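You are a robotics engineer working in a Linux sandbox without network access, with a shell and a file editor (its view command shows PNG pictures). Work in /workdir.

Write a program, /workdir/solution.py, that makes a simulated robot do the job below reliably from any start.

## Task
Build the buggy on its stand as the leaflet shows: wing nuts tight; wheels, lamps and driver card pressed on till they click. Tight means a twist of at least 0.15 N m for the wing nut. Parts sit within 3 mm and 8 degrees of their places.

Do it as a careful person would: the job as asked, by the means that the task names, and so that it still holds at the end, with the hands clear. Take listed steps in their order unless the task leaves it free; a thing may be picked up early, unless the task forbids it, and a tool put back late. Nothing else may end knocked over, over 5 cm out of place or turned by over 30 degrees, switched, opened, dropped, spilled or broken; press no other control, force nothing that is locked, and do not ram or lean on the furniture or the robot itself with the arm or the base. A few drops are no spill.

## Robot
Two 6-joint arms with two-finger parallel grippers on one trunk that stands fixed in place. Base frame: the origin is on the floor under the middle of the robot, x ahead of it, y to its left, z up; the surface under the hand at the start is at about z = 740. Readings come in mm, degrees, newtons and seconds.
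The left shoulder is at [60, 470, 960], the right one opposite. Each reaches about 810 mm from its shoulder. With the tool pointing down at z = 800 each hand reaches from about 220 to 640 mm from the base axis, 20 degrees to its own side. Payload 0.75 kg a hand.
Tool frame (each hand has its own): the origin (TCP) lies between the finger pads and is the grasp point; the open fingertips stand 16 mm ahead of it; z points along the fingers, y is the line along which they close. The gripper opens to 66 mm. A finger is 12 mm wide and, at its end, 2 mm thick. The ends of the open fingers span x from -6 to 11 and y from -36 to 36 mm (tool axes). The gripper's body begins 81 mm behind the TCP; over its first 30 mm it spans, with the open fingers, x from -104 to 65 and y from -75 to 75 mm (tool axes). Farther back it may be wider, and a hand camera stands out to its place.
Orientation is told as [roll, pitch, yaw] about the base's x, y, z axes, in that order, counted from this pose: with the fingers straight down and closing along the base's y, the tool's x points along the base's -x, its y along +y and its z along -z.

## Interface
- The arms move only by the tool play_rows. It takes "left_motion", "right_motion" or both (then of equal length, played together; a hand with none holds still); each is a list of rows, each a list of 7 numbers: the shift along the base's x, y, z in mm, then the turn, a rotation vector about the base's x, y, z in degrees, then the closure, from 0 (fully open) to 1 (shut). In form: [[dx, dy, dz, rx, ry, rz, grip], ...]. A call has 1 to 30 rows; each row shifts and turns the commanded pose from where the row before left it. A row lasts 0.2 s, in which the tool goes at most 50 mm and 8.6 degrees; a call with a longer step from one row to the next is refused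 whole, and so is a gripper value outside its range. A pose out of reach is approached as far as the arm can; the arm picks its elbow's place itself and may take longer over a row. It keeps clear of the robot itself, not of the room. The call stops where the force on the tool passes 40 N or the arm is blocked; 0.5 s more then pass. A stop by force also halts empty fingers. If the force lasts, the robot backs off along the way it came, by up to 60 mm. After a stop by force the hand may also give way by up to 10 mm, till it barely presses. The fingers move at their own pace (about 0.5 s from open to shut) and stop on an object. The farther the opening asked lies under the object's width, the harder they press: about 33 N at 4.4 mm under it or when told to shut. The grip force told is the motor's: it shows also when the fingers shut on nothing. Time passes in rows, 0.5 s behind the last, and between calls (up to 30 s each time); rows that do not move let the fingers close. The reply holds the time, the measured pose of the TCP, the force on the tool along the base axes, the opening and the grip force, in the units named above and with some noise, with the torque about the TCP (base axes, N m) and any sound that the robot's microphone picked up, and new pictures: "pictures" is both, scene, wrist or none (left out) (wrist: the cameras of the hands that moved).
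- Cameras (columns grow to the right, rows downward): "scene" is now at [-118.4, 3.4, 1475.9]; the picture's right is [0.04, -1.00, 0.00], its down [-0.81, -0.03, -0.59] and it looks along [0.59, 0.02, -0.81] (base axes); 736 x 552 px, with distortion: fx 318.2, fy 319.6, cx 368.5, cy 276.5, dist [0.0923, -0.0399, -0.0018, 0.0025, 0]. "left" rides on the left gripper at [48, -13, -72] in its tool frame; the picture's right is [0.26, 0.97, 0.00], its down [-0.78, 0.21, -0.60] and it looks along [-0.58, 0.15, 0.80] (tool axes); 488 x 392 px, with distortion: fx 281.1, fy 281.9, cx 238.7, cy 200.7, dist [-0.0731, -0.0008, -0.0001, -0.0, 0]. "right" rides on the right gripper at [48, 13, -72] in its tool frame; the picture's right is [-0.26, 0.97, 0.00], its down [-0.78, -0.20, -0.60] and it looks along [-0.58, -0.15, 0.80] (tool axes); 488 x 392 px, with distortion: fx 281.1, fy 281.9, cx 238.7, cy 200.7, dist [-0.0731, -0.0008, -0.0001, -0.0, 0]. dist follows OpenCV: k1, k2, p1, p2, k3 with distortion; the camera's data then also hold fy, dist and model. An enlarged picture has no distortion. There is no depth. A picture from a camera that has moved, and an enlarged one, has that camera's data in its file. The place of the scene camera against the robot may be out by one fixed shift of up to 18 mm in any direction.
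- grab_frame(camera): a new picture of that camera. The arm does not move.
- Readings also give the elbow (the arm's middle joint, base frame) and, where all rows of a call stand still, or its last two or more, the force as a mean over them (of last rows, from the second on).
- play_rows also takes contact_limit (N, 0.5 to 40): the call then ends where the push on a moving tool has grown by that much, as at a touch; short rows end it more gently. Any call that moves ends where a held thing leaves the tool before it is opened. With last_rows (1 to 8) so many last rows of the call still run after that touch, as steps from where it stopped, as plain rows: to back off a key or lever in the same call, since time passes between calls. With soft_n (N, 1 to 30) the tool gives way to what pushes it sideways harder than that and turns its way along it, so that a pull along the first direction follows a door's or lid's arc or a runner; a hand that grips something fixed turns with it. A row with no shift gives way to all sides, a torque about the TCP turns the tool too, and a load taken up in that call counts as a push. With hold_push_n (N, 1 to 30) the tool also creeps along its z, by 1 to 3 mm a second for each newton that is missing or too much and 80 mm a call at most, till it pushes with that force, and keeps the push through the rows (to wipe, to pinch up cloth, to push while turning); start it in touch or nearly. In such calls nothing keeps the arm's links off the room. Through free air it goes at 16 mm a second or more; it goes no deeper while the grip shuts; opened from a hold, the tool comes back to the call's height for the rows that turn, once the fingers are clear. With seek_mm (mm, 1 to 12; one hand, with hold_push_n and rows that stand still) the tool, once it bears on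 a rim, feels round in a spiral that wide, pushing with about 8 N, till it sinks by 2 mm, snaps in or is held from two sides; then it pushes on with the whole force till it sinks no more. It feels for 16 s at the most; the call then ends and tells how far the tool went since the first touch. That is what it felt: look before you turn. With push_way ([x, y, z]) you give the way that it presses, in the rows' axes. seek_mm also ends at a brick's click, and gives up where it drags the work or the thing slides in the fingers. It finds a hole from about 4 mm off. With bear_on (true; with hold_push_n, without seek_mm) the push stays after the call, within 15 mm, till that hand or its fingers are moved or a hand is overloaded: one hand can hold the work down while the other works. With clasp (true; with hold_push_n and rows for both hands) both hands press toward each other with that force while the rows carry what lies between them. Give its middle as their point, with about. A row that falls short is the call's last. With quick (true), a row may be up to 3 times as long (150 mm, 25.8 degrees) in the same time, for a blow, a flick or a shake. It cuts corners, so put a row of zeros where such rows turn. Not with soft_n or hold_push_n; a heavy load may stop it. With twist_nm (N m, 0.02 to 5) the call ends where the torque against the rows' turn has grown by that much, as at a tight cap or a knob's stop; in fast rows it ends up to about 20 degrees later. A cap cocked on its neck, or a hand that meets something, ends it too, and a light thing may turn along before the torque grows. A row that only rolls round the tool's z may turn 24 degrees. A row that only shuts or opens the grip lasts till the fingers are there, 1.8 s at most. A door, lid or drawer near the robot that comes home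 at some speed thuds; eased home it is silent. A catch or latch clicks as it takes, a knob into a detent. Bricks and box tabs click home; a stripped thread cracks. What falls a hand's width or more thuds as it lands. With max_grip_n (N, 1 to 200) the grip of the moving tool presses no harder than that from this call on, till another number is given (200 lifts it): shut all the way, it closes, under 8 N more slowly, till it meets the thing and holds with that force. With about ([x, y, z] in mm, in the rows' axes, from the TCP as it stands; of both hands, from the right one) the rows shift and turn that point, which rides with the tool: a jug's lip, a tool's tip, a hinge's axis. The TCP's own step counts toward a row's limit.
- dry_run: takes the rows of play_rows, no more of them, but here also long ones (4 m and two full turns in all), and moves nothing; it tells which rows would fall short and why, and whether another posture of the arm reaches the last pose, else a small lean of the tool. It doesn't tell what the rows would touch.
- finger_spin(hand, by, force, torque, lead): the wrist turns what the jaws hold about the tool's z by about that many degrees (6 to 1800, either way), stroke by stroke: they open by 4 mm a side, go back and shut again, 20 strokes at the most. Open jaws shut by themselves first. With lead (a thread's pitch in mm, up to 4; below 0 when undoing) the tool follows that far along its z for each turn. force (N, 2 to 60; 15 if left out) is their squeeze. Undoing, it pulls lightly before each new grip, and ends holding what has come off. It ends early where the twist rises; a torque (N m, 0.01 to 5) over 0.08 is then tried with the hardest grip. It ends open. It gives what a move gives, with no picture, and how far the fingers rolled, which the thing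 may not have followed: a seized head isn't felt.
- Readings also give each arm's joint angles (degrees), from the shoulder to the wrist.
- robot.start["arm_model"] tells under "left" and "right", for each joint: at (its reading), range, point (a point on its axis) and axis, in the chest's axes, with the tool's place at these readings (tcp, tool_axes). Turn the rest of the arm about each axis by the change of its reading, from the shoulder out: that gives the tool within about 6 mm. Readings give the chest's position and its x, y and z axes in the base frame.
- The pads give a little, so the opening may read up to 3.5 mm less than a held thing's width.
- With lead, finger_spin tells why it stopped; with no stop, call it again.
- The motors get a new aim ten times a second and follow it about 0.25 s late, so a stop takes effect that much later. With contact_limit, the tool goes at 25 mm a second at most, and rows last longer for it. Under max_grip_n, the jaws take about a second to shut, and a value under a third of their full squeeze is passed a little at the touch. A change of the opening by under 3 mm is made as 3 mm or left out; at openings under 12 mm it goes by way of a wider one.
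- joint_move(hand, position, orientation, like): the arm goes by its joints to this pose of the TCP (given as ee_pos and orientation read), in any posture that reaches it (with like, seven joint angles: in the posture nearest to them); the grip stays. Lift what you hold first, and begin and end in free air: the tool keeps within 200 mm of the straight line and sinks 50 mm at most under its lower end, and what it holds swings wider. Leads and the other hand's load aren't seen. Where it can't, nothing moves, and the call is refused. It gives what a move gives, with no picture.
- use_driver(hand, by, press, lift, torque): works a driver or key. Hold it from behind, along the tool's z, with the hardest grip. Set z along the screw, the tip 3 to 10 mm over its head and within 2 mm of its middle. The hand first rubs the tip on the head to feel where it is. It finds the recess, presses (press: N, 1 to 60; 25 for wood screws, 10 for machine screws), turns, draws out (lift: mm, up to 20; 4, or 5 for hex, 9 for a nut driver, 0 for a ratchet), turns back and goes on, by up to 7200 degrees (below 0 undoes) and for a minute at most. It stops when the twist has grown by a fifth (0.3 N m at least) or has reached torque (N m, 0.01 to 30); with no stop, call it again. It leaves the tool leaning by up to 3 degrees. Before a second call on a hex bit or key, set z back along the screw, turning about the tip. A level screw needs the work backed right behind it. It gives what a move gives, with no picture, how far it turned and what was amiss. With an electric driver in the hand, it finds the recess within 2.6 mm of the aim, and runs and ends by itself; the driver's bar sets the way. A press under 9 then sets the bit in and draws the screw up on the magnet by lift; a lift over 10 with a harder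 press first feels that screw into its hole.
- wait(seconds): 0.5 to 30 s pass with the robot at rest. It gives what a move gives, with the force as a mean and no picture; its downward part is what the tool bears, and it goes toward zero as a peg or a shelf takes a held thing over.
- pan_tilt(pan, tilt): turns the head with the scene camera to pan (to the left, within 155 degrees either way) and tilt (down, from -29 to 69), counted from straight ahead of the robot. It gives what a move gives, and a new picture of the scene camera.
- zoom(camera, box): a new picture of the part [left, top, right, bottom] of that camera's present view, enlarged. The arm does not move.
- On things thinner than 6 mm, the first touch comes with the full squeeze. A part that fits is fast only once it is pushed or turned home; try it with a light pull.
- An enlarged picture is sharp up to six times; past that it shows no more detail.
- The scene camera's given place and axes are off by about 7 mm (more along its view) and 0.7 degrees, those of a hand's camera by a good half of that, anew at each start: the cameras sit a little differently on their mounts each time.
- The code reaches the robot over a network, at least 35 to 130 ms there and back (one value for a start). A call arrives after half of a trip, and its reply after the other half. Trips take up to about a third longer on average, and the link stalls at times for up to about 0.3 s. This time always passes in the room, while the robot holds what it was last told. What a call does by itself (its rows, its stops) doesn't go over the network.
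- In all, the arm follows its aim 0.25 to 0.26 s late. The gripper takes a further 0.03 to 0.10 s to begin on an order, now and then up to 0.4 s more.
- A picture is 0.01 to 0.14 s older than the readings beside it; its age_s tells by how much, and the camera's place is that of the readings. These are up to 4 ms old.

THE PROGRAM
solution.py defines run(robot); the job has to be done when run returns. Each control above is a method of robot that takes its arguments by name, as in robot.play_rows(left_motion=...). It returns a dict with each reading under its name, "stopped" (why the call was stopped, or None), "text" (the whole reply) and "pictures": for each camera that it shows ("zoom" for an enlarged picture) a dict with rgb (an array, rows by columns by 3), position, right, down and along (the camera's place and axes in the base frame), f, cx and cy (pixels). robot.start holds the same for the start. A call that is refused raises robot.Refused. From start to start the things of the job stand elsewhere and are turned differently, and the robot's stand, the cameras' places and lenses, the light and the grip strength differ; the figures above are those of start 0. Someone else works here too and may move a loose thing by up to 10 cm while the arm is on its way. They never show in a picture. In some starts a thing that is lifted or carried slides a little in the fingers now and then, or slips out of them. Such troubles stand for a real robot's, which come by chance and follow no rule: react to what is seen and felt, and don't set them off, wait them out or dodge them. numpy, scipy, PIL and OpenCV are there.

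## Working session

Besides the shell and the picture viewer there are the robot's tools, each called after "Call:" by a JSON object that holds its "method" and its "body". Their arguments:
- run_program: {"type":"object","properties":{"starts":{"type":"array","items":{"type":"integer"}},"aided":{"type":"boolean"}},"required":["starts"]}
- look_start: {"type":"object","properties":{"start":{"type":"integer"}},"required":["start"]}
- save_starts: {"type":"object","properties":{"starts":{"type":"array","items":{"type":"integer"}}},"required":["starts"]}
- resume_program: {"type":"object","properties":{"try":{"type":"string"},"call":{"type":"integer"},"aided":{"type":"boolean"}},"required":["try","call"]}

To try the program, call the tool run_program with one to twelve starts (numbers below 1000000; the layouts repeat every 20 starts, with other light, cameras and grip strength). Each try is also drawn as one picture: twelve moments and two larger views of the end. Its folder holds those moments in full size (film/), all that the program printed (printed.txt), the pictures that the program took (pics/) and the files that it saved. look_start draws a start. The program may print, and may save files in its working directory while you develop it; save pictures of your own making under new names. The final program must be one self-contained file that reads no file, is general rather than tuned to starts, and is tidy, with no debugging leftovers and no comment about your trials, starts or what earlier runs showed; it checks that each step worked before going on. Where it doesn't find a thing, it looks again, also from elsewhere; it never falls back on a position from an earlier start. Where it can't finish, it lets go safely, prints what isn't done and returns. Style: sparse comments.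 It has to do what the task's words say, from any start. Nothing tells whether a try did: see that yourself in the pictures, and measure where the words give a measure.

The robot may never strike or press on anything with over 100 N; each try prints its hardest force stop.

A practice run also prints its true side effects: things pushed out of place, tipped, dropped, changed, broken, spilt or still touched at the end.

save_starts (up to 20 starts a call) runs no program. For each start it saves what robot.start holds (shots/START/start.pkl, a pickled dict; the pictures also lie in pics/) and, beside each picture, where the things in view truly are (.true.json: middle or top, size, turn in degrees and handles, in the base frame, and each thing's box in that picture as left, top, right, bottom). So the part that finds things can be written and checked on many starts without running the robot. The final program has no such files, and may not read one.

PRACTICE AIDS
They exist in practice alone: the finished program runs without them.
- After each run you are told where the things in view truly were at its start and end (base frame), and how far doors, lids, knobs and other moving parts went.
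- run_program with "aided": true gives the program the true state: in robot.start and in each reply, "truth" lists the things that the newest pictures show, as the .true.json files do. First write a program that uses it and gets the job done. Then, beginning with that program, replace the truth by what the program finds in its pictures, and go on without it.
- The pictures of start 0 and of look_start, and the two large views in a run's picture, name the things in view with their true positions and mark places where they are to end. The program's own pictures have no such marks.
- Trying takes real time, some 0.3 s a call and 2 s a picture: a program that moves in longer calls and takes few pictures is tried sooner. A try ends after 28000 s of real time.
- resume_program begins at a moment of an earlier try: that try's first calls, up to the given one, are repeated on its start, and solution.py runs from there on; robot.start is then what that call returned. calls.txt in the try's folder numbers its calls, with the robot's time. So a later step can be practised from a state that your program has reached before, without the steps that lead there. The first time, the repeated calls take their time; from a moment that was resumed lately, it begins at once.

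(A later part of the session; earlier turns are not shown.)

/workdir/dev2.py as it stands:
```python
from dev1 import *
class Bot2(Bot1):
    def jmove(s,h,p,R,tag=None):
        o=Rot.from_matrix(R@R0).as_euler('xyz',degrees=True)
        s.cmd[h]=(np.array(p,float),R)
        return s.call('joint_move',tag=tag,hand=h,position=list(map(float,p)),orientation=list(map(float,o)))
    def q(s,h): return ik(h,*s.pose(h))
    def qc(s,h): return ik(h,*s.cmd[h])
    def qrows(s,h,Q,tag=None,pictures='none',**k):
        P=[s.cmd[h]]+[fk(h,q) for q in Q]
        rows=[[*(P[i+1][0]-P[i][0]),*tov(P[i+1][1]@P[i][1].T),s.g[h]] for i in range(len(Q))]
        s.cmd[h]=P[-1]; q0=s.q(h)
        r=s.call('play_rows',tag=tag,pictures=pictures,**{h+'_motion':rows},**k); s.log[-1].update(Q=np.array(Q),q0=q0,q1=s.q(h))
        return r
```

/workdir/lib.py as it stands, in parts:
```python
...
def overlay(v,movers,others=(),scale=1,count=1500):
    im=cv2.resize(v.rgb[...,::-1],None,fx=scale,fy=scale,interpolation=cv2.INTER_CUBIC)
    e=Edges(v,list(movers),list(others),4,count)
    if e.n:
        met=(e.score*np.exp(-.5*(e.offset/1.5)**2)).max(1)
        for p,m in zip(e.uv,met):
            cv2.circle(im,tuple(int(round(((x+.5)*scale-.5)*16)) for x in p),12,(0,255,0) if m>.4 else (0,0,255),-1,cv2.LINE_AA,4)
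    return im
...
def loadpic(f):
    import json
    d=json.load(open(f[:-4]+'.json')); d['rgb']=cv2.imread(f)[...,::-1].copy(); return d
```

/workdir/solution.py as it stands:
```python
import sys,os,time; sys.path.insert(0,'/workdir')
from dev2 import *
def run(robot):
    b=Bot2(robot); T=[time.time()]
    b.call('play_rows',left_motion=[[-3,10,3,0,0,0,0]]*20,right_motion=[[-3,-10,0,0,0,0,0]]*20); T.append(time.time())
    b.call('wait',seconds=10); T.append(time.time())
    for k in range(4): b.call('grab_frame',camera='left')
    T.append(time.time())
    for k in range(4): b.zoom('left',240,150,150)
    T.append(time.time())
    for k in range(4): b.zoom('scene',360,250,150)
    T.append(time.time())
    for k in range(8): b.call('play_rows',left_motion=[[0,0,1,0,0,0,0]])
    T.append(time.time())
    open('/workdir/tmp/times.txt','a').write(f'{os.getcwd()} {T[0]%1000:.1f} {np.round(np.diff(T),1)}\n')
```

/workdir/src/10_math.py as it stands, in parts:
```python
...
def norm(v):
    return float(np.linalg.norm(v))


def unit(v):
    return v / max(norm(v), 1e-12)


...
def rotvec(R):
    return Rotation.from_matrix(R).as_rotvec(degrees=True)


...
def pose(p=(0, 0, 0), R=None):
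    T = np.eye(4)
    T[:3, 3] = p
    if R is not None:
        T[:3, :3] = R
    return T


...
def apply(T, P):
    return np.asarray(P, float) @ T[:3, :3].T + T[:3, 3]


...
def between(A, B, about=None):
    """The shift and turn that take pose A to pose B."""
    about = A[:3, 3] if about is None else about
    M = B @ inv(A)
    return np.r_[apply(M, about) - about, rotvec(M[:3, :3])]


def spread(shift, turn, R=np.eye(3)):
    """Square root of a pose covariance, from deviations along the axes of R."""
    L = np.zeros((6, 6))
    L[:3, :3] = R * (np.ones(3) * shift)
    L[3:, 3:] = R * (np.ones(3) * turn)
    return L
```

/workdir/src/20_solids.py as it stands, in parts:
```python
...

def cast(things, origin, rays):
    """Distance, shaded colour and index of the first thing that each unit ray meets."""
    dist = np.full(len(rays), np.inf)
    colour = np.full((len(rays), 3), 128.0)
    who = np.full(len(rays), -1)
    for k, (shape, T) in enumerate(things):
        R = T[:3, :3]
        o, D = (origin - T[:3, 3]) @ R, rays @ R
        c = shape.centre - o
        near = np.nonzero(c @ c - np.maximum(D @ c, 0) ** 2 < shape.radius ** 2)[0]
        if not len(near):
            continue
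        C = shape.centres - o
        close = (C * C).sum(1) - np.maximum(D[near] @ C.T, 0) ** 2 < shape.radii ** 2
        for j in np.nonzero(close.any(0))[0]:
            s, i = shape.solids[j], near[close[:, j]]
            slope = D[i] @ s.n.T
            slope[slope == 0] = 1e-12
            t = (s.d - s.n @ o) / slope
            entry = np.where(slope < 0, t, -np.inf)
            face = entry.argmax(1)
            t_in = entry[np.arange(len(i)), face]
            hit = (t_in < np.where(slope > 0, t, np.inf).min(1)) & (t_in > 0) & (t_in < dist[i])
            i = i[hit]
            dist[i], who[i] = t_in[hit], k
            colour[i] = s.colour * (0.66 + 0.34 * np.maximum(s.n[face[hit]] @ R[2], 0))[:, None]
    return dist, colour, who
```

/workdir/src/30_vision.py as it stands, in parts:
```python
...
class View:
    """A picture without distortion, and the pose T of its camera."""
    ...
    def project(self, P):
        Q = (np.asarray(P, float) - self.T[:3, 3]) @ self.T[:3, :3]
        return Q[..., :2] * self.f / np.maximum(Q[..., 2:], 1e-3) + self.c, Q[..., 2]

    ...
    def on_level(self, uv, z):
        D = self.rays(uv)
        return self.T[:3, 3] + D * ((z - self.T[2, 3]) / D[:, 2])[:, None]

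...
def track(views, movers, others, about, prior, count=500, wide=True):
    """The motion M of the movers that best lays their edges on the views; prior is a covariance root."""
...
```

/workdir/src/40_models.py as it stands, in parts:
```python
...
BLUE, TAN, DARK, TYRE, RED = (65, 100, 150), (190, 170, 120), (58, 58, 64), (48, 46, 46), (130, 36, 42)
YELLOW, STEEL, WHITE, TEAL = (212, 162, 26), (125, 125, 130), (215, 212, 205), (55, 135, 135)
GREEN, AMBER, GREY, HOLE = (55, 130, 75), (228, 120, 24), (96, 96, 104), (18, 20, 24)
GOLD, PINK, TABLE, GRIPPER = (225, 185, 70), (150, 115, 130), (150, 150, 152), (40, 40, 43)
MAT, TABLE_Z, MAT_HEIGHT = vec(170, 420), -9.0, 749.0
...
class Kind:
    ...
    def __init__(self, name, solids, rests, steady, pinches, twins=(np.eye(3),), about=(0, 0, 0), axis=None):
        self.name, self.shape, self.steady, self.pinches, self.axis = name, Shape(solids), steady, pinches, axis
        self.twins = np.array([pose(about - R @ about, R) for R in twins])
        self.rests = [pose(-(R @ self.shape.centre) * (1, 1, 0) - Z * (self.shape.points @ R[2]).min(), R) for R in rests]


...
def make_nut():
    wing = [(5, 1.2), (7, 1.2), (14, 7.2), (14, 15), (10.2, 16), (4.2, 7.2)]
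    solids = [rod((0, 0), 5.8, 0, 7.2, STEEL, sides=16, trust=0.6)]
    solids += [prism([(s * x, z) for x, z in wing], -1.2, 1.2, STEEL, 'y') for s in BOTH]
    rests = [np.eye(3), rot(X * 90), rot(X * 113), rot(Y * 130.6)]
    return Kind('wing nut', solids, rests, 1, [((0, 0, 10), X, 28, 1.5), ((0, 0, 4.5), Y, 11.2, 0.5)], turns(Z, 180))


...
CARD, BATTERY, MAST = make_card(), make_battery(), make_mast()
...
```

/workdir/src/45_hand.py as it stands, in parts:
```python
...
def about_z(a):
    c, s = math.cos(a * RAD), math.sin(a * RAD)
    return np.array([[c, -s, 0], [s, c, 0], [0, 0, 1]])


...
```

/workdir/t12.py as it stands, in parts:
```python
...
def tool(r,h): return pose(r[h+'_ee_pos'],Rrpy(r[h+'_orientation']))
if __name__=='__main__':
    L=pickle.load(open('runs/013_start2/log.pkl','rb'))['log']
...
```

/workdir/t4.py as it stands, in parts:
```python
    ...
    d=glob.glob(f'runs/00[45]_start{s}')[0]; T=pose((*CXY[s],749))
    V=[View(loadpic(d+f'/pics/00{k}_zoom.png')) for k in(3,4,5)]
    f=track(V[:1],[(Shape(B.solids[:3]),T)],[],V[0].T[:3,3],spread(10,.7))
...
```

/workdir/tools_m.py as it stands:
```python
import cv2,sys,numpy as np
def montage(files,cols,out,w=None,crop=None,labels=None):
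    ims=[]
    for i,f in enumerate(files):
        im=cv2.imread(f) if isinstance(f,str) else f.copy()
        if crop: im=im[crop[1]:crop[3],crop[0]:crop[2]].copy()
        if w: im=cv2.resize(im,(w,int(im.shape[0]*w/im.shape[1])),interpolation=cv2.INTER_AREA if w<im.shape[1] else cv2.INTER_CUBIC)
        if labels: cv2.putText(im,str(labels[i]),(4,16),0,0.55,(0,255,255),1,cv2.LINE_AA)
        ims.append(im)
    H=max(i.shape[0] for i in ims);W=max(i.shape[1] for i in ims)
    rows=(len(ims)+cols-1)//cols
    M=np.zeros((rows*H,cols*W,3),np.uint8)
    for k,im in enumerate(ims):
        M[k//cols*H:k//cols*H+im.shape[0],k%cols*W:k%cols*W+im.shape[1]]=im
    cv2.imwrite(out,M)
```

View /workdir/tmp/a.png

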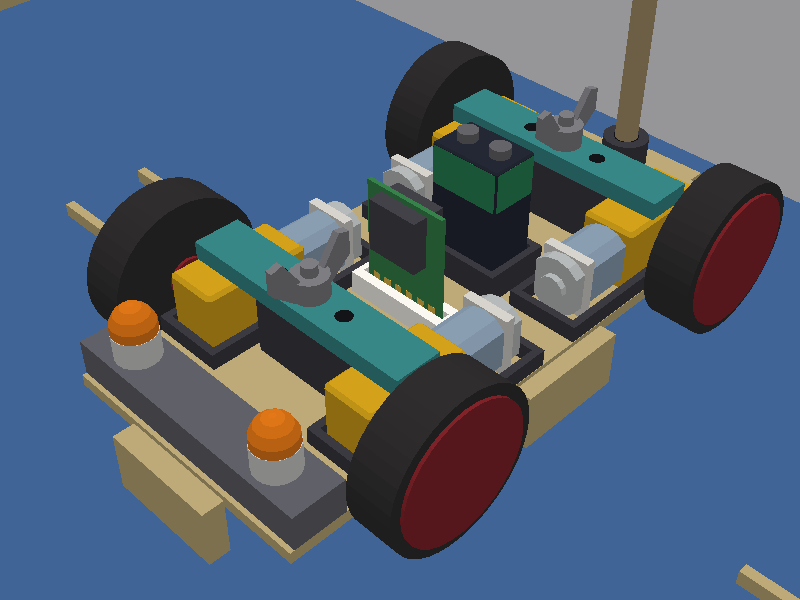

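```bash
cd /workdir; python -c "
from tools_m import montage
import glob,json
fs=[glob.glob(f'runs/00[45]_start{s}/pics/004_zoom.png')[0] for s in range(20)]
montage(fs,5,'tmp/a.png',w=380,labels=list(range(20)))
for n in (2,3,4,5):
    f=glob.glob(f'runs/004_start2/pics/00{n}_*.json')[0]; d=json.load(open(f)); print({k:d[k] for k in ('f','cx','cy','along') if k in d})
"; cat runs/004_start2/solution.py
```

```text
{'f': 371.5, 'cx': 368.5, 'cy': 276.5, 'along': [0.6687, 0.035, -0.7427]}
{'f': 605.4, 'cx': 377.8, 'cy': 255.9, 'along': [0.6687, 0.035, -0.7427]}
{'f': 1373.8, 'cx': 786.6, 'cy': 225.7, 'along': [0.6687, 0.035, -0.7427]}
{'f': 1375.3, 'cx': -15.9, 'cy': 192.8, 'along': [0.6687, 0.035, -0.7427]}
import numpy as np, pickle
def run(robot):
    s=robot.start
    L=np.array(s['left_ee_pos']);R=np.array(s['right_ee_pos'])
    dl=(np.array([200,620,1100])-L)/12; dr=(np.array([200,-620,1100])-R)/12
    r=robot.play_rows(left_motion=[[*dl,0,0,0,0]]*12,right_motion=[[*dr,0,0,0,0]]*12,pictures='none')
    r=robot.pan_tilt(pan=3,tilt=48)
    p=r['pictures']['scene']
    def px(P):
        d=np.array(P)-p['position']; z=d@p['along']
        return p['cx']+p['f']*(d@p['right'])/z, p['cy']+p['f']*(d@p['down'])/z
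    def zoom(P,w):
        u,v=px(P)
        r=robot.zoom(camera='scene',box=[int(u-w/2),int(v-w*.375),int(u+w/2),int(v+w*.375)])
    zoom([500,50,760],460)
    zoom([480,330,760],200)
    zoom([480,-230,760],200)
```

View /workdir/tmp/a.png

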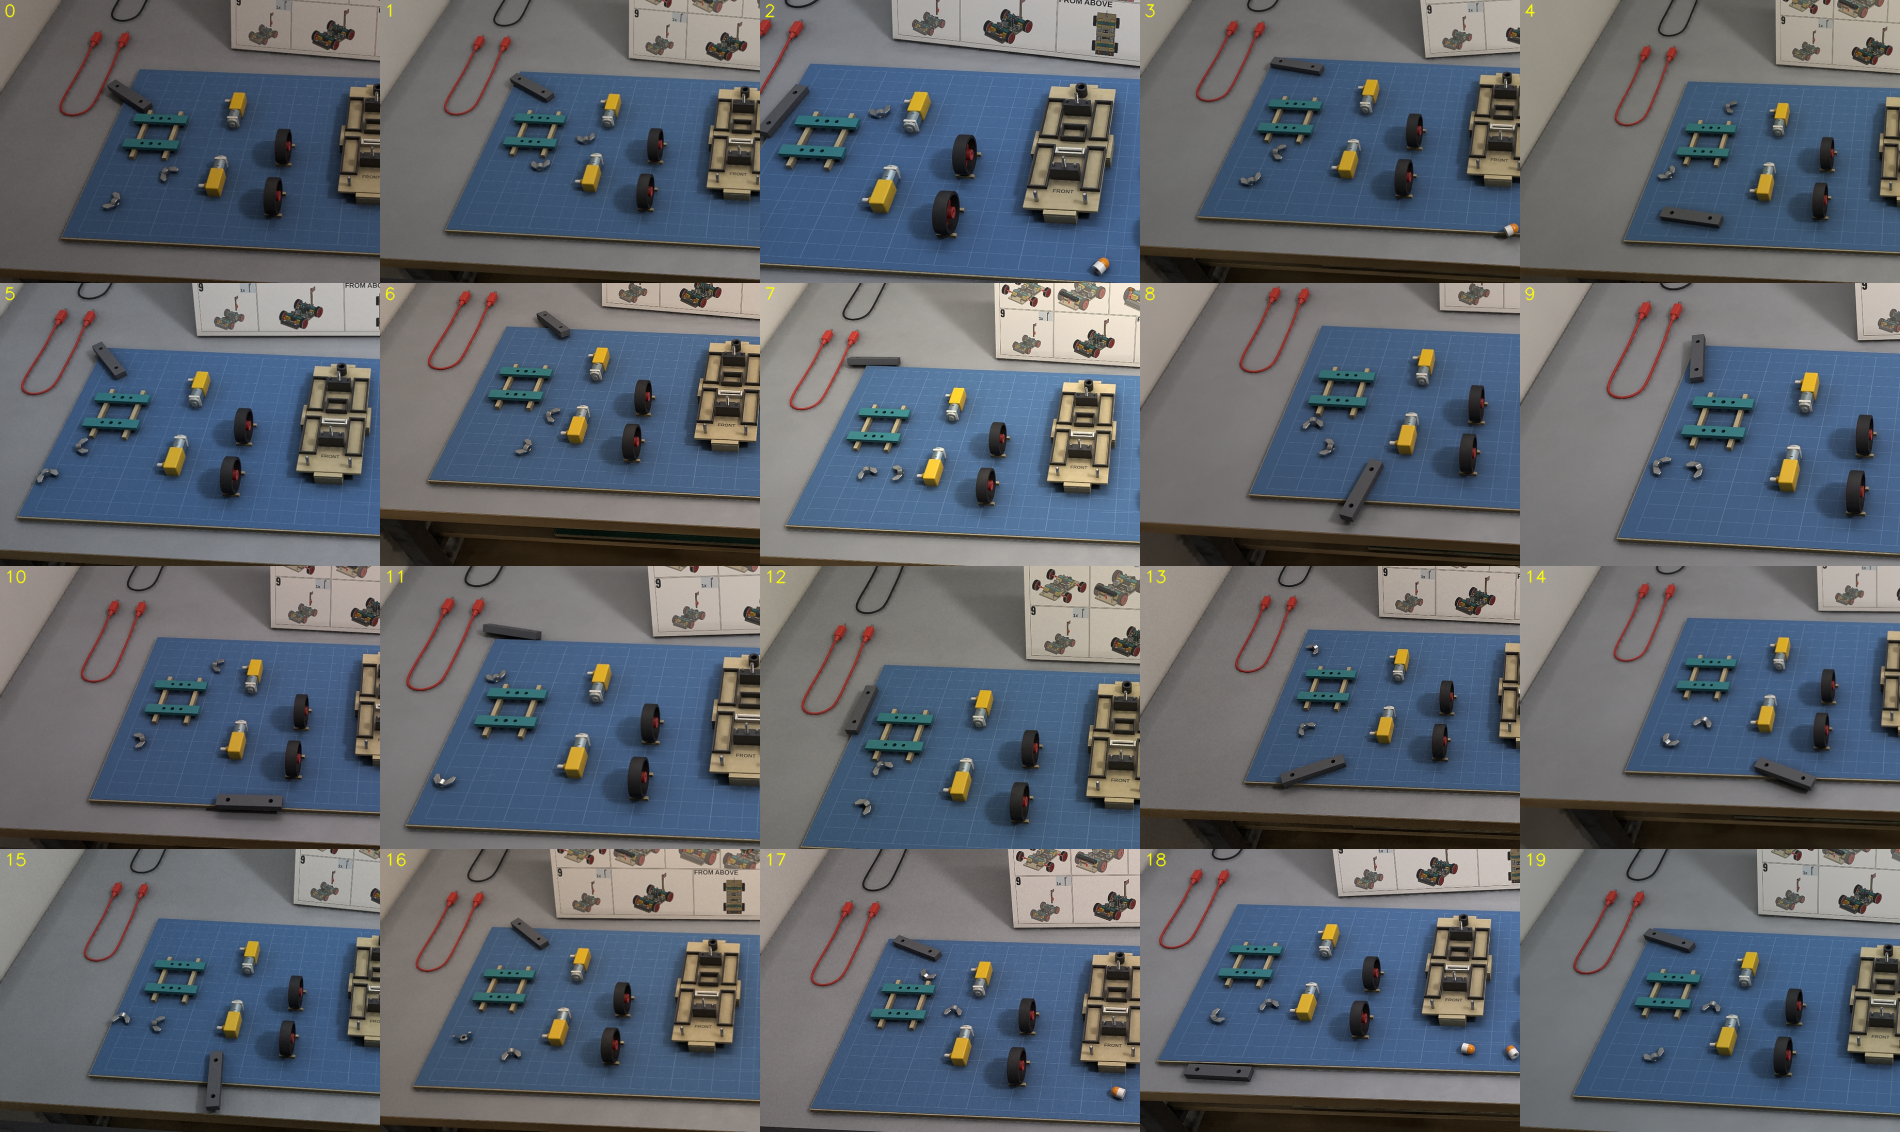

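```bash
cd /workdir; cat > src/50_find.py <<'E'
# ---------------------------------------------------------------- finding things

def tones(rgb):
    return np.log(np.asarray(rgb, np.float32) + np.float32(BLACK)) @ TONE.T.astype(np.float32)


def mosaic(pics):
    """One view from enlarged pictures that the same camera took without moving."""
    f = max(p['f'] for p in pics)
    spans = [(f / p['f'], vec(p['cx'], p['cy']), vec(*p['rgb'].shape[1::-1])) for p in pics]
    centre = np.max([c * k for k, c, _ in spans], 0)
    size = tuple(int(n) for n in centre + np.max([(wh - c) * k for k, c, wh in spans], 0))
    rgb, valid = np.zeros(size[::-1] + (3,), np.uint8), np.zeros(size[::-1], np.uint8)
    for p, (k, c, _) in zip(pics, spans):
        A = np.c_[np.eye(2) * k, centre - c * k]
        here = cv2.warpAffine(np.ones(p['rgb'].shape[:2], np.uint8), A, size, flags=cv2.INTER_NEAREST) > 0
        rgb[here] = cv2.warpAffine(np.ascontiguousarray(p['rgb']), A, size, borderMode=cv2.BORDER_REPLICATE)[here]
        valid[here] = 1
    view = View(dict(pics[0], rgb=rgb, f=f, cx=centre[0], cy=centre[1]))
    view.valid = valid
    return view


def mat_pose(view):
    """The board's pose in the frame of the view, from the largest blue patch; None if there is no such patch."""
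    tone = tones(view.smooth)
    blue = (tone[..., 1] < -0.2) & (np.abs(tone[..., 2]) < 0.25 * -tone[..., 1])
    blue = cv2.morphologyEx(blue.astype(np.uint8), cv2.MORPH_OPEN, np.ones((3, 3), np.uint8))
    outlines = cv2.findContours(blue, cv2.RETR_EXTERNAL, cv2.CHAIN_APPROX_SIMPLE)[0]
    if not outlines:
        return None
    P = view.on_level(max(outlines, key=cv2.contourArea)[:, 0].astype(float), MAT_HEIGHT)
    centre, size, yaw = cv2.minAreaRect(P[:, :2].astype(np.float32))
    if np.abs(np.sort(size) / (2 * MAT) - 1).max() > 0.15:
        return None
    return pose((*centre, MAT_HEIGHT), rot(Z * ((yaw + (90 if size[0] > size[1] else 0) + 90) % 180 - 90)))


def ground(P, kind=None):
    """The height of what a part at these places lies on."""
    x, y = P[..., 0], P[..., 1]
    z = np.where((np.abs(x) < MAT[0]) & (np.abs(y) < MAT[1]), 0.0, TABLE_Z)
    return np.where((np.abs(x - 18.3) < 48) & (np.abs(y - 341.3) < 22), 8.0, z) if kind is BAR else z


def lying(kind, rest, at, yaw):
    return pose(at, about_z(yaw)) @ kind.rests[rest]


def leeway(kind, T, shift=3.0, turn=3.0):
    """How a part that lies at T can differ from that: it may also tip where it lies on an edge."""
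    P = apply(T, kind.shape.points)
    level = np.ptp(ground(P)) == 0 and (T[2, :3] @ np.array([r[2, :3] for r in kind.rests]).T).max() > 0.9995
    tip = 2.0 if kind in (NUT, CARD, MAST) else 0.15
    return spread((shift, shift, 0.1), (tip, tip, turn)) if level else spread((shift, shift, 2), (4, 4, turn))


class Finder:
    """Tells parts in a view by their colours, against the things that are already known."""

    def __init__(self, view, known):
        self.view, self.known, self.maps = view, list(known), {}
        self.step = step = max(1, int(view.f / norm(view.T[:3, 3] - view.on_level(vec(view.w, view.h) / 2, 0)[0]) / 0.62))
        self.tone = tones(view.smooth[::step, ::step])
        self.uv = np.stack(np.meshgrid(np.arange(0, view.w, step), np.arange(0, view.h, step)), -1).astype(float)
        size = self.tone.shape[:2]
        self.rays = view.rays(self.uv.reshape(-1, 2))
        self.depth, colour, who = cast(self.known, view.T[:3, 3], self.rays)
        colour[who < 0] = TABLE
        expect = tones(colour).reshape(*size, 3)
        seen = (view.valid[::step, ::step] > 0) & (who >= 0).reshape(size)
        self.floor = view.on_level(self.uv.reshape(-1, 2), 0).reshape(*size, 3)
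        flats = [seen & (np.abs(colour - c).sum(1) < 1).reshape(size) for c in (BLUE, TABLE)]
        flats[1] &= (np.abs(self.floor[..., :2]) < MAT + 45).all(-1)
        off = self.tone - expect
        casts = [np.median(off[m], 0) for m in flats if m.sum() > 200] or [np.zeros(3)]
        self.tone -= casts[-1]
        expect[flats[0]] += casts[0] - casts[-1]
        off = self.tone - expect
        plain = ((flats[0] | flats[1]) & (np.abs(off) < (0.4, 0.1, 0.07)).all(-1)).astype(np.float32)
        self.tone[..., 0] -= cv2.blur(off[..., 0] * plain, (61, 61)) / (cv2.blur(plain, (61, 61)) + 0.02)
        self.usual = np.zeros(size, np.float32)
        for shift in ((0, 0), (1, 0), (-1, 0), (0, 1), (0, -1)):
            off = self.tone - np.roll(expect, shift, (0, 1))
            shade = np.clip(-off[..., 0], 0, None)
            width = np.where(flats[0] | flats[1], 1.0, 2.0)
            misfit = (off[..., 1] ** 2 / (0.07 + 0.1 * shade) ** 2 + off[..., 2] ** 2 / 0.05 ** 2) / width ** 2
            light = np.exp(-0.5 * (off[..., 0] / 0.12 / width) ** 2) + 0.15 * np.exp(-(shade / 0.7) ** 2) * (shade > 0)
            self.usual = np.maximum(self.usual, 2 * light * np.exp(-0.5 * misfit))
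        self.usual[~seen] = 1

    def likeness(self, colour):
        """For each pixel, the chance that it shows this colour and not what is known to be there."""
        key = tuple(colour)
        if key not in self.maps:
            want = tones(colour * 0.85)
            width = vec(0.38, 0.1, 0.06) + vec(0, 0.2, 0.14) * norm(want[1:])
            self.maps[key] = np.exp(-0.5 * (((self.tone - want) / width) ** 2).sum(-1))
        return self.maps[key] / (self.maps[key] + self.usual + 0.04)

    def stencil(self, kind, T):
        """Points on the seen side of a part, with their colours, and points just outside its outline."""
        eye, centre, r = self.view.T[:3, 3], apply(T, kind.shape.centre), kind.shape.radius + 5
        ahead = unit(centre - eye)
        u = unit(np.cross(ahead, self.view.T[:3, 0]))
        gap = max(1.2, r / 22)
        t = np.arange(-r, r, gap)
        plane = (centre + t[:, None, None] * u + t[:, None] * np.cross(ahead, u)).reshape(-1, 3)
        rays = (plane - eye) / np.linalg.norm(plane - eye, axis=1)[:, None]
        dist, colour, who = cast([(kind.shape, T)], eye, rays, shade=0)
        away = cv2.distanceTransform((who < 0).reshape(len(t), -1).astype(np.uint8), cv2.DIST_L2, 3).ravel() * gap
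        inner, outer = np.nonzero(who == 0)[0], np.nonzero((away > 2) & (away < 2.3 + 1.3 * gap))[0]
        inner, outer = [i[np.linspace(0, len(i) - 1, min(n, len(i))).astype(int)] for i, n in ((inner, 70), (outer, 30))]
        return eye + rays[inner] * dist[inner, None], colour[inner], plane[outer]

    def layers(self, kind):
        colours = np.unique([s.colour for s in kind.shape.solids], axis=0)
        stack = np.array([self.likeness(c) for c in colours])
        blend = np.minimum(1, stack.sum(0))
        return colours, np.concatenate([0.75 * stack + 0.25 * blend, [1 - blend]])

    def match(self, layers, inner, colour, outer):
        """How well stencils, given as points in the world, lie on the picture: 1 at best."""
        colours, stack = layers
        which = np.r_[np.abs(colour[:, None] - colours).sum(2).argmin(1), np.full(outer.shape[-2], len(colours))]
        uv = np.rint(self.view.project(np.concatenate([inner, outer], -2))[0] / self.step).astype(int)
        value = stack[which, np.clip(uv[..., 1], 0, stack.shape[1] - 1), np.clip(uv[..., 0], 0, stack.shape[2] - 1)]
        return value[..., :len(colour)].mean(-1) * (0.25 + 0.75 * value[..., len(colour):].mean(-1) ** 2)

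    def guesses(self, kind, near=None, radius=150.0):
        """The likeliest poses for a part of this kind, best first."""
        layers = self.layers(kind)
        reach = (np.abs(self.floor[..., :2]) < MAT + (110, 130)).all(-1) & (self.floor[..., 0] > -MAT[0] - 55)
        if near is not None:
            reach &= np.linalg.norm(self.floor[..., :2] - near[:2], axis=-1) < radius + kind.shape.radius
        dense = cv2.blur(1 - layers[1][-1], (3, 3)) * reach
        picks = np.argsort(-dense.ravel())[:2500]
        uv = self.uv.reshape(-1, 2)[picks[dense.ravel()[picks] > 0.35]]
        found, eye = [], self.view.T[:3, 3]
        for rest, R in enumerate(kind.rests if len(uv) else ()):
            height = apply(R, kind.shape.centre)[2]
            at = self.view.on_level(uv, height + ground(self.view.on_level(uv, height), kind)) - Z * height
            bearing = np.arctan2(at[:, 1] - eye[1], at[:, 0] - eye[0])
            middle = np.argsort(bearing)[len(at) // 2]
            spins = Rotation.from_rotvec(np.outer(bearing - bearing[middle], Z)).as_matrix()
            upright = [S for S in kind.twins if R[2, :3] @ S[:3, :3] @ R[2, :3] > 0.99]
            for yaw in np.arange(0, 360 / len(upright), 20 if kind.shape.radius < 30 else 10):
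                inner, colour, outer = self.stencil(kind, lying(kind, rest, at[middle], yaw))
                inner, outer = [(P - at[middle]) @ spins.transpose(0, 2, 1) + at[:, None] for P in (inner, outer)]
                value = self.match(layers, inner, colour, outer)
                for _ in range(4):
                    i = value.argmax()
                    found.append((value[i], rest, at[i], yaw + (bearing[i] - bearing[middle]) / RAD))
                    value[np.linalg.norm(at - at[i], axis=1) < 14] = 0
        return [(v, rest, lying(kind, rest, at, yaw)) for v, rest, at, yaw in sorted(found, key=lambda g: -g[0]) if v > 0.2]

    def judge(self, kind, T):
        """The pose near T that fits the picture best, and how sure that is."""
        centre = apply(T, kind.shape.centre)
        fit = track([self.view], [(kind.shape, T)], self.known, centre, leeway(kind, T, 2, 7), 120)
        T = fit.M @ T
        return math.sqrt(self.match(self.layers(kind), *self.stencil(kind, T)) * (0.25 + 0.75 * fit.quality)), T

    def take(self, kind, T):
        """Counts a found part among the known things."""
        self.known.append((kind.shape, T))
        covered = cast([(kind.shape, T)], self.view.T[:3, 3], self.rays)[2].reshape(self.usual.shape) == 0
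        self.usual[cv2.dilate(covered.astype(np.uint8), np.ones((3, 3), np.uint8)) > 0] = 8

    def find(self, kind, count, near=None, radius=150.0):
        """The poses of up to `count` parts of this kind."""
        guesses, found = self.guesses(kind, near, radius), []
        while guesses and len(found) < count:
            spot = apply(guesses[0][2], kind.shape.centre)
            here = [norm(apply(T, kind.shape.centre) - spot) < max(14, 0.5 * kind.shape.radius) for _, _, T in guesses]
            rivals = []
            for (value, rest, T), same in zip(guesses, here):
                alike = [r == rest and min(norm(between(U, T @ S)[3:]) for S in kind.twins) < 25 for r, U in rivals]
                if same and value > 0.7 * guesses[0][0] and len(rivals) < 5 and not any(alike):
                    rivals.append((rest, T))
            guesses = [g for g, same in zip(guesses, here) if not same]
            sure, T = max((self.judge(kind, T) for _, T in rivals), key=lambda j: j[0])
            self.sure = sure
            if sure > 0.5:
                self.take(kind, T)
                found.append(T)
                self.last = getattr(self, 'last', []) + [(kind.name, sure)]
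        return found
E
python - <<'E'
p='/workdir/src/20_solids.py'
s=open(p).read()
s=s.replace("def cast(things, origin, rays):","def cast(things, origin, rays, shade=0.34):").replace("(0.66 + 0.34 * np.maximum(s.n[face[hit]] @ R[2], 0))","(1 - shade + shade * np.maximum(s.n[face[hit]] @ R[2], 0))")
open(p,'w').write(s)
E
cat > t17.py <<'E'
from lib import *
import time,sys,json
ORDER=[(MOTOR,4),(WHEEL,4),(BAR,2),(CARD,1),(LAMP,2),(MAST,1),(BATTERY,1),(BUMPER,1),(NUT,2)]
def scene(s):
    d=glob.glob(f'runs/00[45]_start{s}/pics')[0]
    TB=mat_pose(View(loadpic(d+'/002_scene.png')))
    v=mosaic([loadpic(d+f'/00{k}_zoom.png') for k in(3,4,5)]); T0=v.T.copy(); v.T=inv(TB)@v.T
    known=[(BOARD,np.eye(4)),(CHASSIS,ON_STAND)]
    for pr in(spread(6,(.8,.8,.6)),spread(2,.3)):
        f=track([v],known,[],vec(0,0,0),pr,900); v.T=inv(f.M)@v.T
    return v,known,T0@inv(v.T),f.quality
if __name__=='__main__':
  ims=[];out=pickle.load(open('tmp/found.pkl','rb')) if os.path.exists('tmp/found.pkl') else {}
  for s in map(int,sys.argv[1:]):
    t=time.time(); v,known,TB,q=scene(s); t1=time.time(); F=Finder(v,known); t2=time.time(); parts=[]
    for k,n in ORDER: parts+=[(k,T) for T in F.find(k,n)]
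    print(s,TB[:3,3].round(),rotvec(TB[:3,:3]).round(1),round(q,2),len(parts),'t %.1f %.1f %.1f'%(t1-t,t2-t1,time.time()-t2),' '.join('%s%d'%(n[:2] if n!='wing nut' else 'nu',100*x) for n,x in F.last))
    out[s]=(TB,[(k.name,T) for k,T in parts]); pickle.dump(out,open('tmp/found.pkl','wb'))
    uv=v.project(np.array([[x,y,z] for x,z in((-220,0),(200,60)) for y in(-450,450)]))[0]; a=np.maximum(uv.min(0),0).astype(int); b=uv.max(0).astype(int)
    ims.append(overlay(v,[(k.shape,T) for k,T in parts],known,count=900)[a[1]:b[1],a[0]:b[0]])
    if len(sys.argv)==2: ims.append(cv2.resize(np.dstack([np.uint8(np.clip(F.usual*128,0,255))]*3),(v.w,v.h))[a[1]:b[1],a[0]:b[0]])
  montage(ims,1 if len(ims)<4 else 2,'tmp/a.png',w=1500 if len(ims)<4 else 980)
E
python t17.py 0
```

```text
0 [473.  38. 757.] [-0.1  0.3 -0.4] 0.66 13 t 0.5 1.8 18.6 mo66 wh72 wh75 wh74 wh66 cl54 cl65 dr69 la61 ba70 bu51 nu70 nu72
```

View /workdir/tmp/a.png

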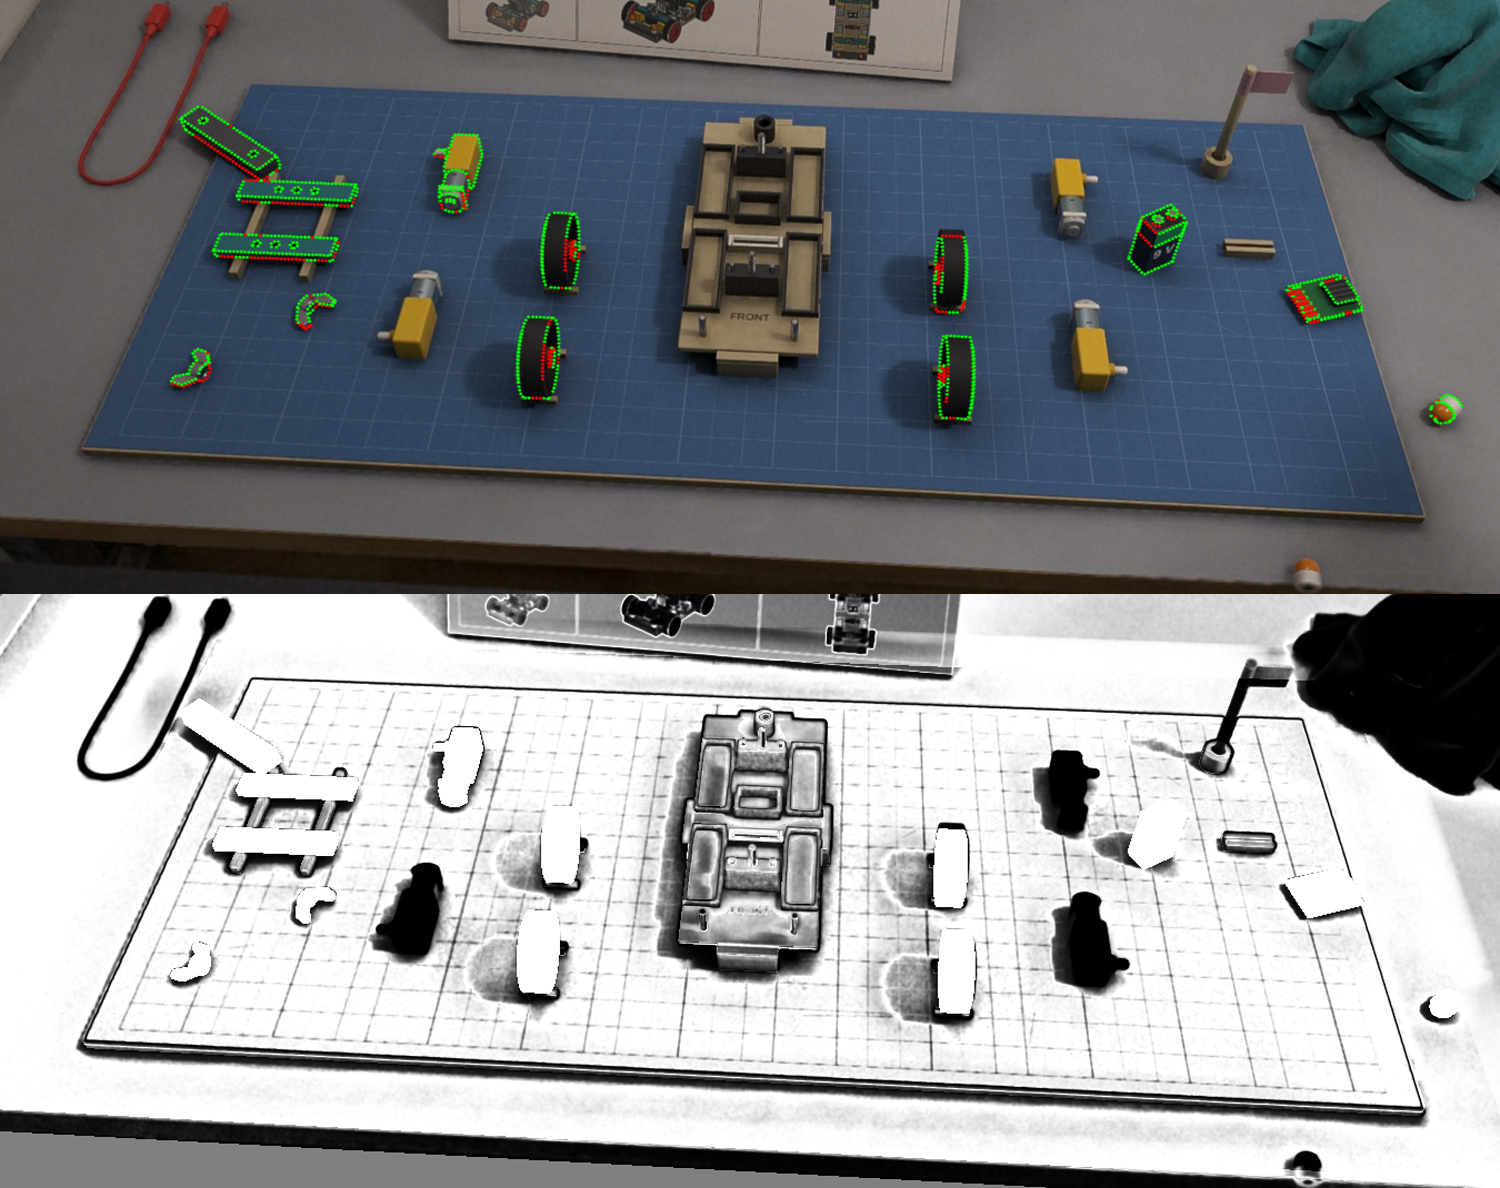

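```bash
cd /workdir; python - <<'E'
p='/workdir/src/50_find.py'
s=open(p).read()
a=s.index("        dense = cv2.blur(1 - layers[1][-1]"); b=s.index("        found, eye = [], self.view.T[:3, 3]")
s=s[:a]+"""        body, size = kind.shape.solids[0], np.sort(kind.shape.his[0] - kind.shape.los[0])[1]
        dense = cv2.blur(self.likeness(body.colour) * 0.5 + (1 - layers[1][-1]) * 0.5, (int(size * 0.45) | 1,) * 2) * reach
        gap = 1 if size < 10 else 2
        dense, uv = dense[::gap, ::gap].ravel(), self.uv[::gap, ::gap].reshape(-1, 2)
        picks = np.argsort(-dense)[:900]
        uv = uv[picks[dense[picks] > 0.35]]
"""+s[b:]
s=s.replace("height = apply(R, kind.shape.centre)[2]","height = apply(R, body.centre)[2]")
open(p,'w').write(s)
p='/workdir/src/40_models.py'
s=open(p).read()
s=s.replace("pose(-(R @ self.shape.centre) * (1, 1, 0)","pose(-(R @ solids[0].centre) * (1, 1, 0)")
open(p,'w').write(s)
E
cat > t18.py <<'E'
from t17 import *
import collections
S=collections.defaultdict(list)
for s in (0,2,5,7,12,16):
    v,known,TB,q=scene(s); F=Finder(v,known); parts=[]
    for k,n in ORDER: parts+=[(k,T) for T in F.find(k,n)]
    print(s,len(parts),' '.join('%s%d'%(n[:2] if n!='wing nut' else 'nu',100*x) for n,x in F.last))
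    parts+=[(MAST,pose((116.2,-341,0),rot(Z*-90)))]
    for k,T in parts:
        P,c,_=F.stencil(k,T); uv=np.rint(v.project(P)[0]/F.step).astype(int)
        for cc,t in zip(c,F.tone[uv[:,1].clip(0,F.tone.shape[0]-1),uv[:,0]]): S[k.name,tuple(int(x) for x in cc)].append(t)
for k,t in sorted(S.items()):
    t=np.array(t); m=np.median(t,0); print(k,len(t),((np.exp(np.linalg.solve(TONE,m))-BLACK)/.85).round(),'sd',(np.percentile(t,84,0)-np.percentile(t,16,0))/2)
E
time python t18.py
```

```text
0 16 mo68 mo67 mo67 mo65 wh74 wh76 wh73 wh75 cl54 dr70 la61 fl54 ba69 bu52 nu70 nu72
2 18 mo71 mo67 mo72 mo67 wh73 wh70 wh69 wh70 cl62 cl61 dr75 la82 la74 fl54 ba57 bu73 nu70 nu69
5 18 mo67 mo68 mo57 mo64 wh76 wh77 wh61 wh61 cl62 cl58 dr69 la83 la79 fl56 ba65 bu74 nu70 nu62
7 16 mo70 mo62 mo71 mo63 wh71 wh78 wh71 wh64 cl52 dr71 la58 fl54 ba66 bu60 nu70 nu69
12 15 mo65 mo68 mo67 mo67 wh74 wh74 wh77 wh70 dr75 la69 la57 fl50 bu64 nu69 nu65
16 16 mo68 mo59 mo68 mo61 wh74 wh71 wh67 wh66 cl64 dr68 la58 la58 fl55 ba73 bu73 nu71
('battery', (36, 40, 52)) 239 [37. 51. 70.] sd [0.35 0.2  0.02]
('battery', (40, 130, 85)) 80 [37. 70. 71.] sd [0.31 0.11 0.24]
('battery', (100, 100, 105)) 31 [140. 138. 135.] sd [0.43 0.02 0.01]
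('bumper', (18, 20, 24)) 8 [51. 51. 54.] sd [0.18 0.01 0.01]
('bumper', (96, 96, 104)) 412 [117. 118. 123.] sd [0.24 0.04 0.01]
('clamp bar', (18, 20, 24)) 17 [35. 89. 95.] sd [0.38 0.07 0.03]
('clamp bar', (55, 135, 135)) 473 [ 82. 166. 175.] sd [0.29 0.03 0.04]
('driver card', (55, 130, 75)) 248 [ 69. 128.  90.] sd [0.2  0.12 0.1 ]
('driver card', (66, 66, 72)) 133 [75. 76. 76.] sd [0.31 0.05 0.08]
('driver card', (225, 185, 70)) 39 [146. 156.  82.] sd [0.09 0.09 0.04]
('flag mast', (150, 115, 130)) 403 [137. 109. 115.] sd [0.09 0.02 0.02]
('flag mast', (165, 145, 105)) 437 [110. 104.  88.] sd [0.19 0.07 0.02]
('lamp', (205, 205, 203)) 401 [231. 226. 220.] sd [0.33 0.07 0.01]
('lamp', (228, 120, 24)) 299 [221. 139.  60.] sd [0.27 0.28 0.09]
('motor', (140, 160, 180)) 285 [167. 181. 185.] sd [0.27 0.06 0.01]
('motor', (180, 135, 20)) 31 [219. 177.  77.] sd [0.26 0.24 0.11]
('motor', (185, 188, 188)) 192 [124. 132. 137.] sd [0.38 0.09 0.01]
('motor', (195, 190, 190)) 48 [221. 218. 213.] sd [0.24 0.08 0.01]
('motor', (212, 162, 26)) 1024 [273. 226.  77.] sd [0.25 0.26 0.12]
('motor', (215, 212, 205)) 100 [250. 250. 245.] sd [0.28 0.06 0.01]
('wheel', (48, 46, 46)) 1597 [60. 59. 61.] sd [0.27 0.05 0.02]
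('wheel', (130, 36, 42)) 83 [104.  64.  72.] sd [0.19 0.28 0.12]
('wing nut', (125, 125, 130)) 770 [153. 158. 164.] sd [0.27 0.11 0.01]
real	1m13.567s
user	1m46.137s
sys	0m6.065s
```

```bash
cd /workdir; python - <<'E'
p='/workdir/src/40_models.py'
s=open(p).read()
s=s.replace("(150, 115, 130), (150, 150, 152)","(130, 100, 112), (122, 122, 124)").replace("(212, 162, 26), (125, 125, 130), (215, 212, 205), (55, 135, 135)","(218, 172, 38), (125, 128, 133), (210, 208, 202), (64, 136, 141)")
s=s.replace("(55, 130, 75), (228, 120, 24), (96, 96, 104)","(55, 120, 75), (215, 118, 30), (92, 92, 98)").replace("(165, 145, 105)","(135, 122, 92)").replace("(36, 40, 52)","(32, 40, 54)").replace("(140, 160, 180)","(138, 152, 162)").replace("(185, 188, 188)","(150, 154, 156)").replace("(205, 205, 203)","(198, 196, 192)")
open(p,'w').write(s)
p='/workdir/src/50_find.py'
s=open(p).read()
s=s.replace("if sure > 0.5:","self.last = getattr(self, 'last', []) + [(kind.name, sure)]\n            if sure > 0.47:").replace("                self.last = getattr(self, 'last', []) + [(kind.name, sure)]\n        return","        return")
open(p,'w').write(s)
E
export OMP_NUM_THREADS=1; python -m cProfile -s cumtime t17.py 0 7 12 16 2>&1 | head -32 | cut -c1-220
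```

```text
0 [473.  38. 757.] [-0.1  0.3 -0.4] 0.66 18 t 0.5 1.9 13.9 mo79 mo79 mo78 mo77 wh76 wh73 wh71 wh72 cl52 cl48 dr69 la43 la44 la67 la39 la35 la35 la56 fl51 ba42 ba43 ba37 ba37 ba66 bu50 nu71 nu72
7 [466. 103. 737.] [0.3 0.7 0.2] 0.69 18 t 0.4 1.9 10.8 mo81 mo80 mo72 mo75 wh78 wh70 wh72 wh64 cl48 cl62 dr66 la38 la46 la40 la63 la31 la52 fl51 ba64 bu55 nu71 nu70
12 [409.  44. 753.] [0.1 0.3 0.2] 0.62 17 t 0.4 1.9 10.7 mo79 mo77 mo79 mo77 wh77 wh74 wh75 wh73 cl54 cl56 dr77 la72 la58 fl44 fl41 fl27 fl42 fl38 fl21 fl30 fl27 fl22 ba36 ba52 bu61 nu70 nu67
16 [477.  98. 742.] [-0.4  0.2  0.1] 0.64 18 t 0.4 1.7 10.8 mo79 mo80 mo68 mo73 wh73 wh65 wh69 wh65 cl62 cl62 dr69 la38 la64 la65 fl51 ba51 bu71 nu72 nu44 nu18 nu16 nu48
         16651170 function calls (16628887 primitive calls) in 55.764 seconds

   Ordered by: cumulative time

   ncalls  tottime  percall  cumtime  percall filename:lineno(function)
    385/1    0.003    0.000   55.765   55.765 {built-in method builtins.exec}
        1    0.007    0.007   55.765   55.765 t17.py:1(<module>)
       36    0.063    0.002   46.079    1.280 50_find.py:173(find)
       36    2.989    0.083   19.448    0.540 50_find.py:130(guesses)
      379    6.953    0.018   17.531    0.046 50_find.py:116(layers)
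35258/27738    0.011    0.000   16.036    0.001 {built-in method builtins.max}
      441    0.002    0.000   16.028    0.036 50_find.py:185(<genexpr>)
      343    0.054    0.000   16.026    0.047 50_find.py:160(judge)
    38772    0.037    0.000    8.905    0.000 {built-in method builtins.min}
   136058    0.229    0.000    8.861    0.000 50_find.py:181(<genexpr>)
     3716    6.529    0.002    8.423    0.002 20_solids.py:81(cast)
     1135    5.934    0.005    8.361    0.007 50_find.py:92(likeness)
   115486    0.365    0.000    8.161    0.000 10_math.py:62(between)
   562435    7.500    0.000    7.500    0.000 {method 'reduce' of 'numpy.ufunc' objects}
        4    1.065    0.266    7.460    1.865 50_find.py:61(__init__)
     2587    2.116    0.001    6.761    0.003 50_find.py:122(match)
   115490    1.450    0.000    5.788    0.000 10_math.py:28(rotvec)
      351    0.204    0.001    5.074    0.014 30_vision.py:161(track)
    32267    0.024    0.000    3.994    0.000 {method 'sum' of 'numpy.ndarray' objects}
    32267    0.011    0.000    3.971    0.000 _methods.py:49(_sum)
     5753    3.884    0.001    3.886    0.001 30_vision.py:31(project)
   115490    1.373    0.000    2.809    0.000 numeric.py:2373(isclose)
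     1054    0.217    0.000    2.531    0.002 30_vision.py:54(__init__)
```

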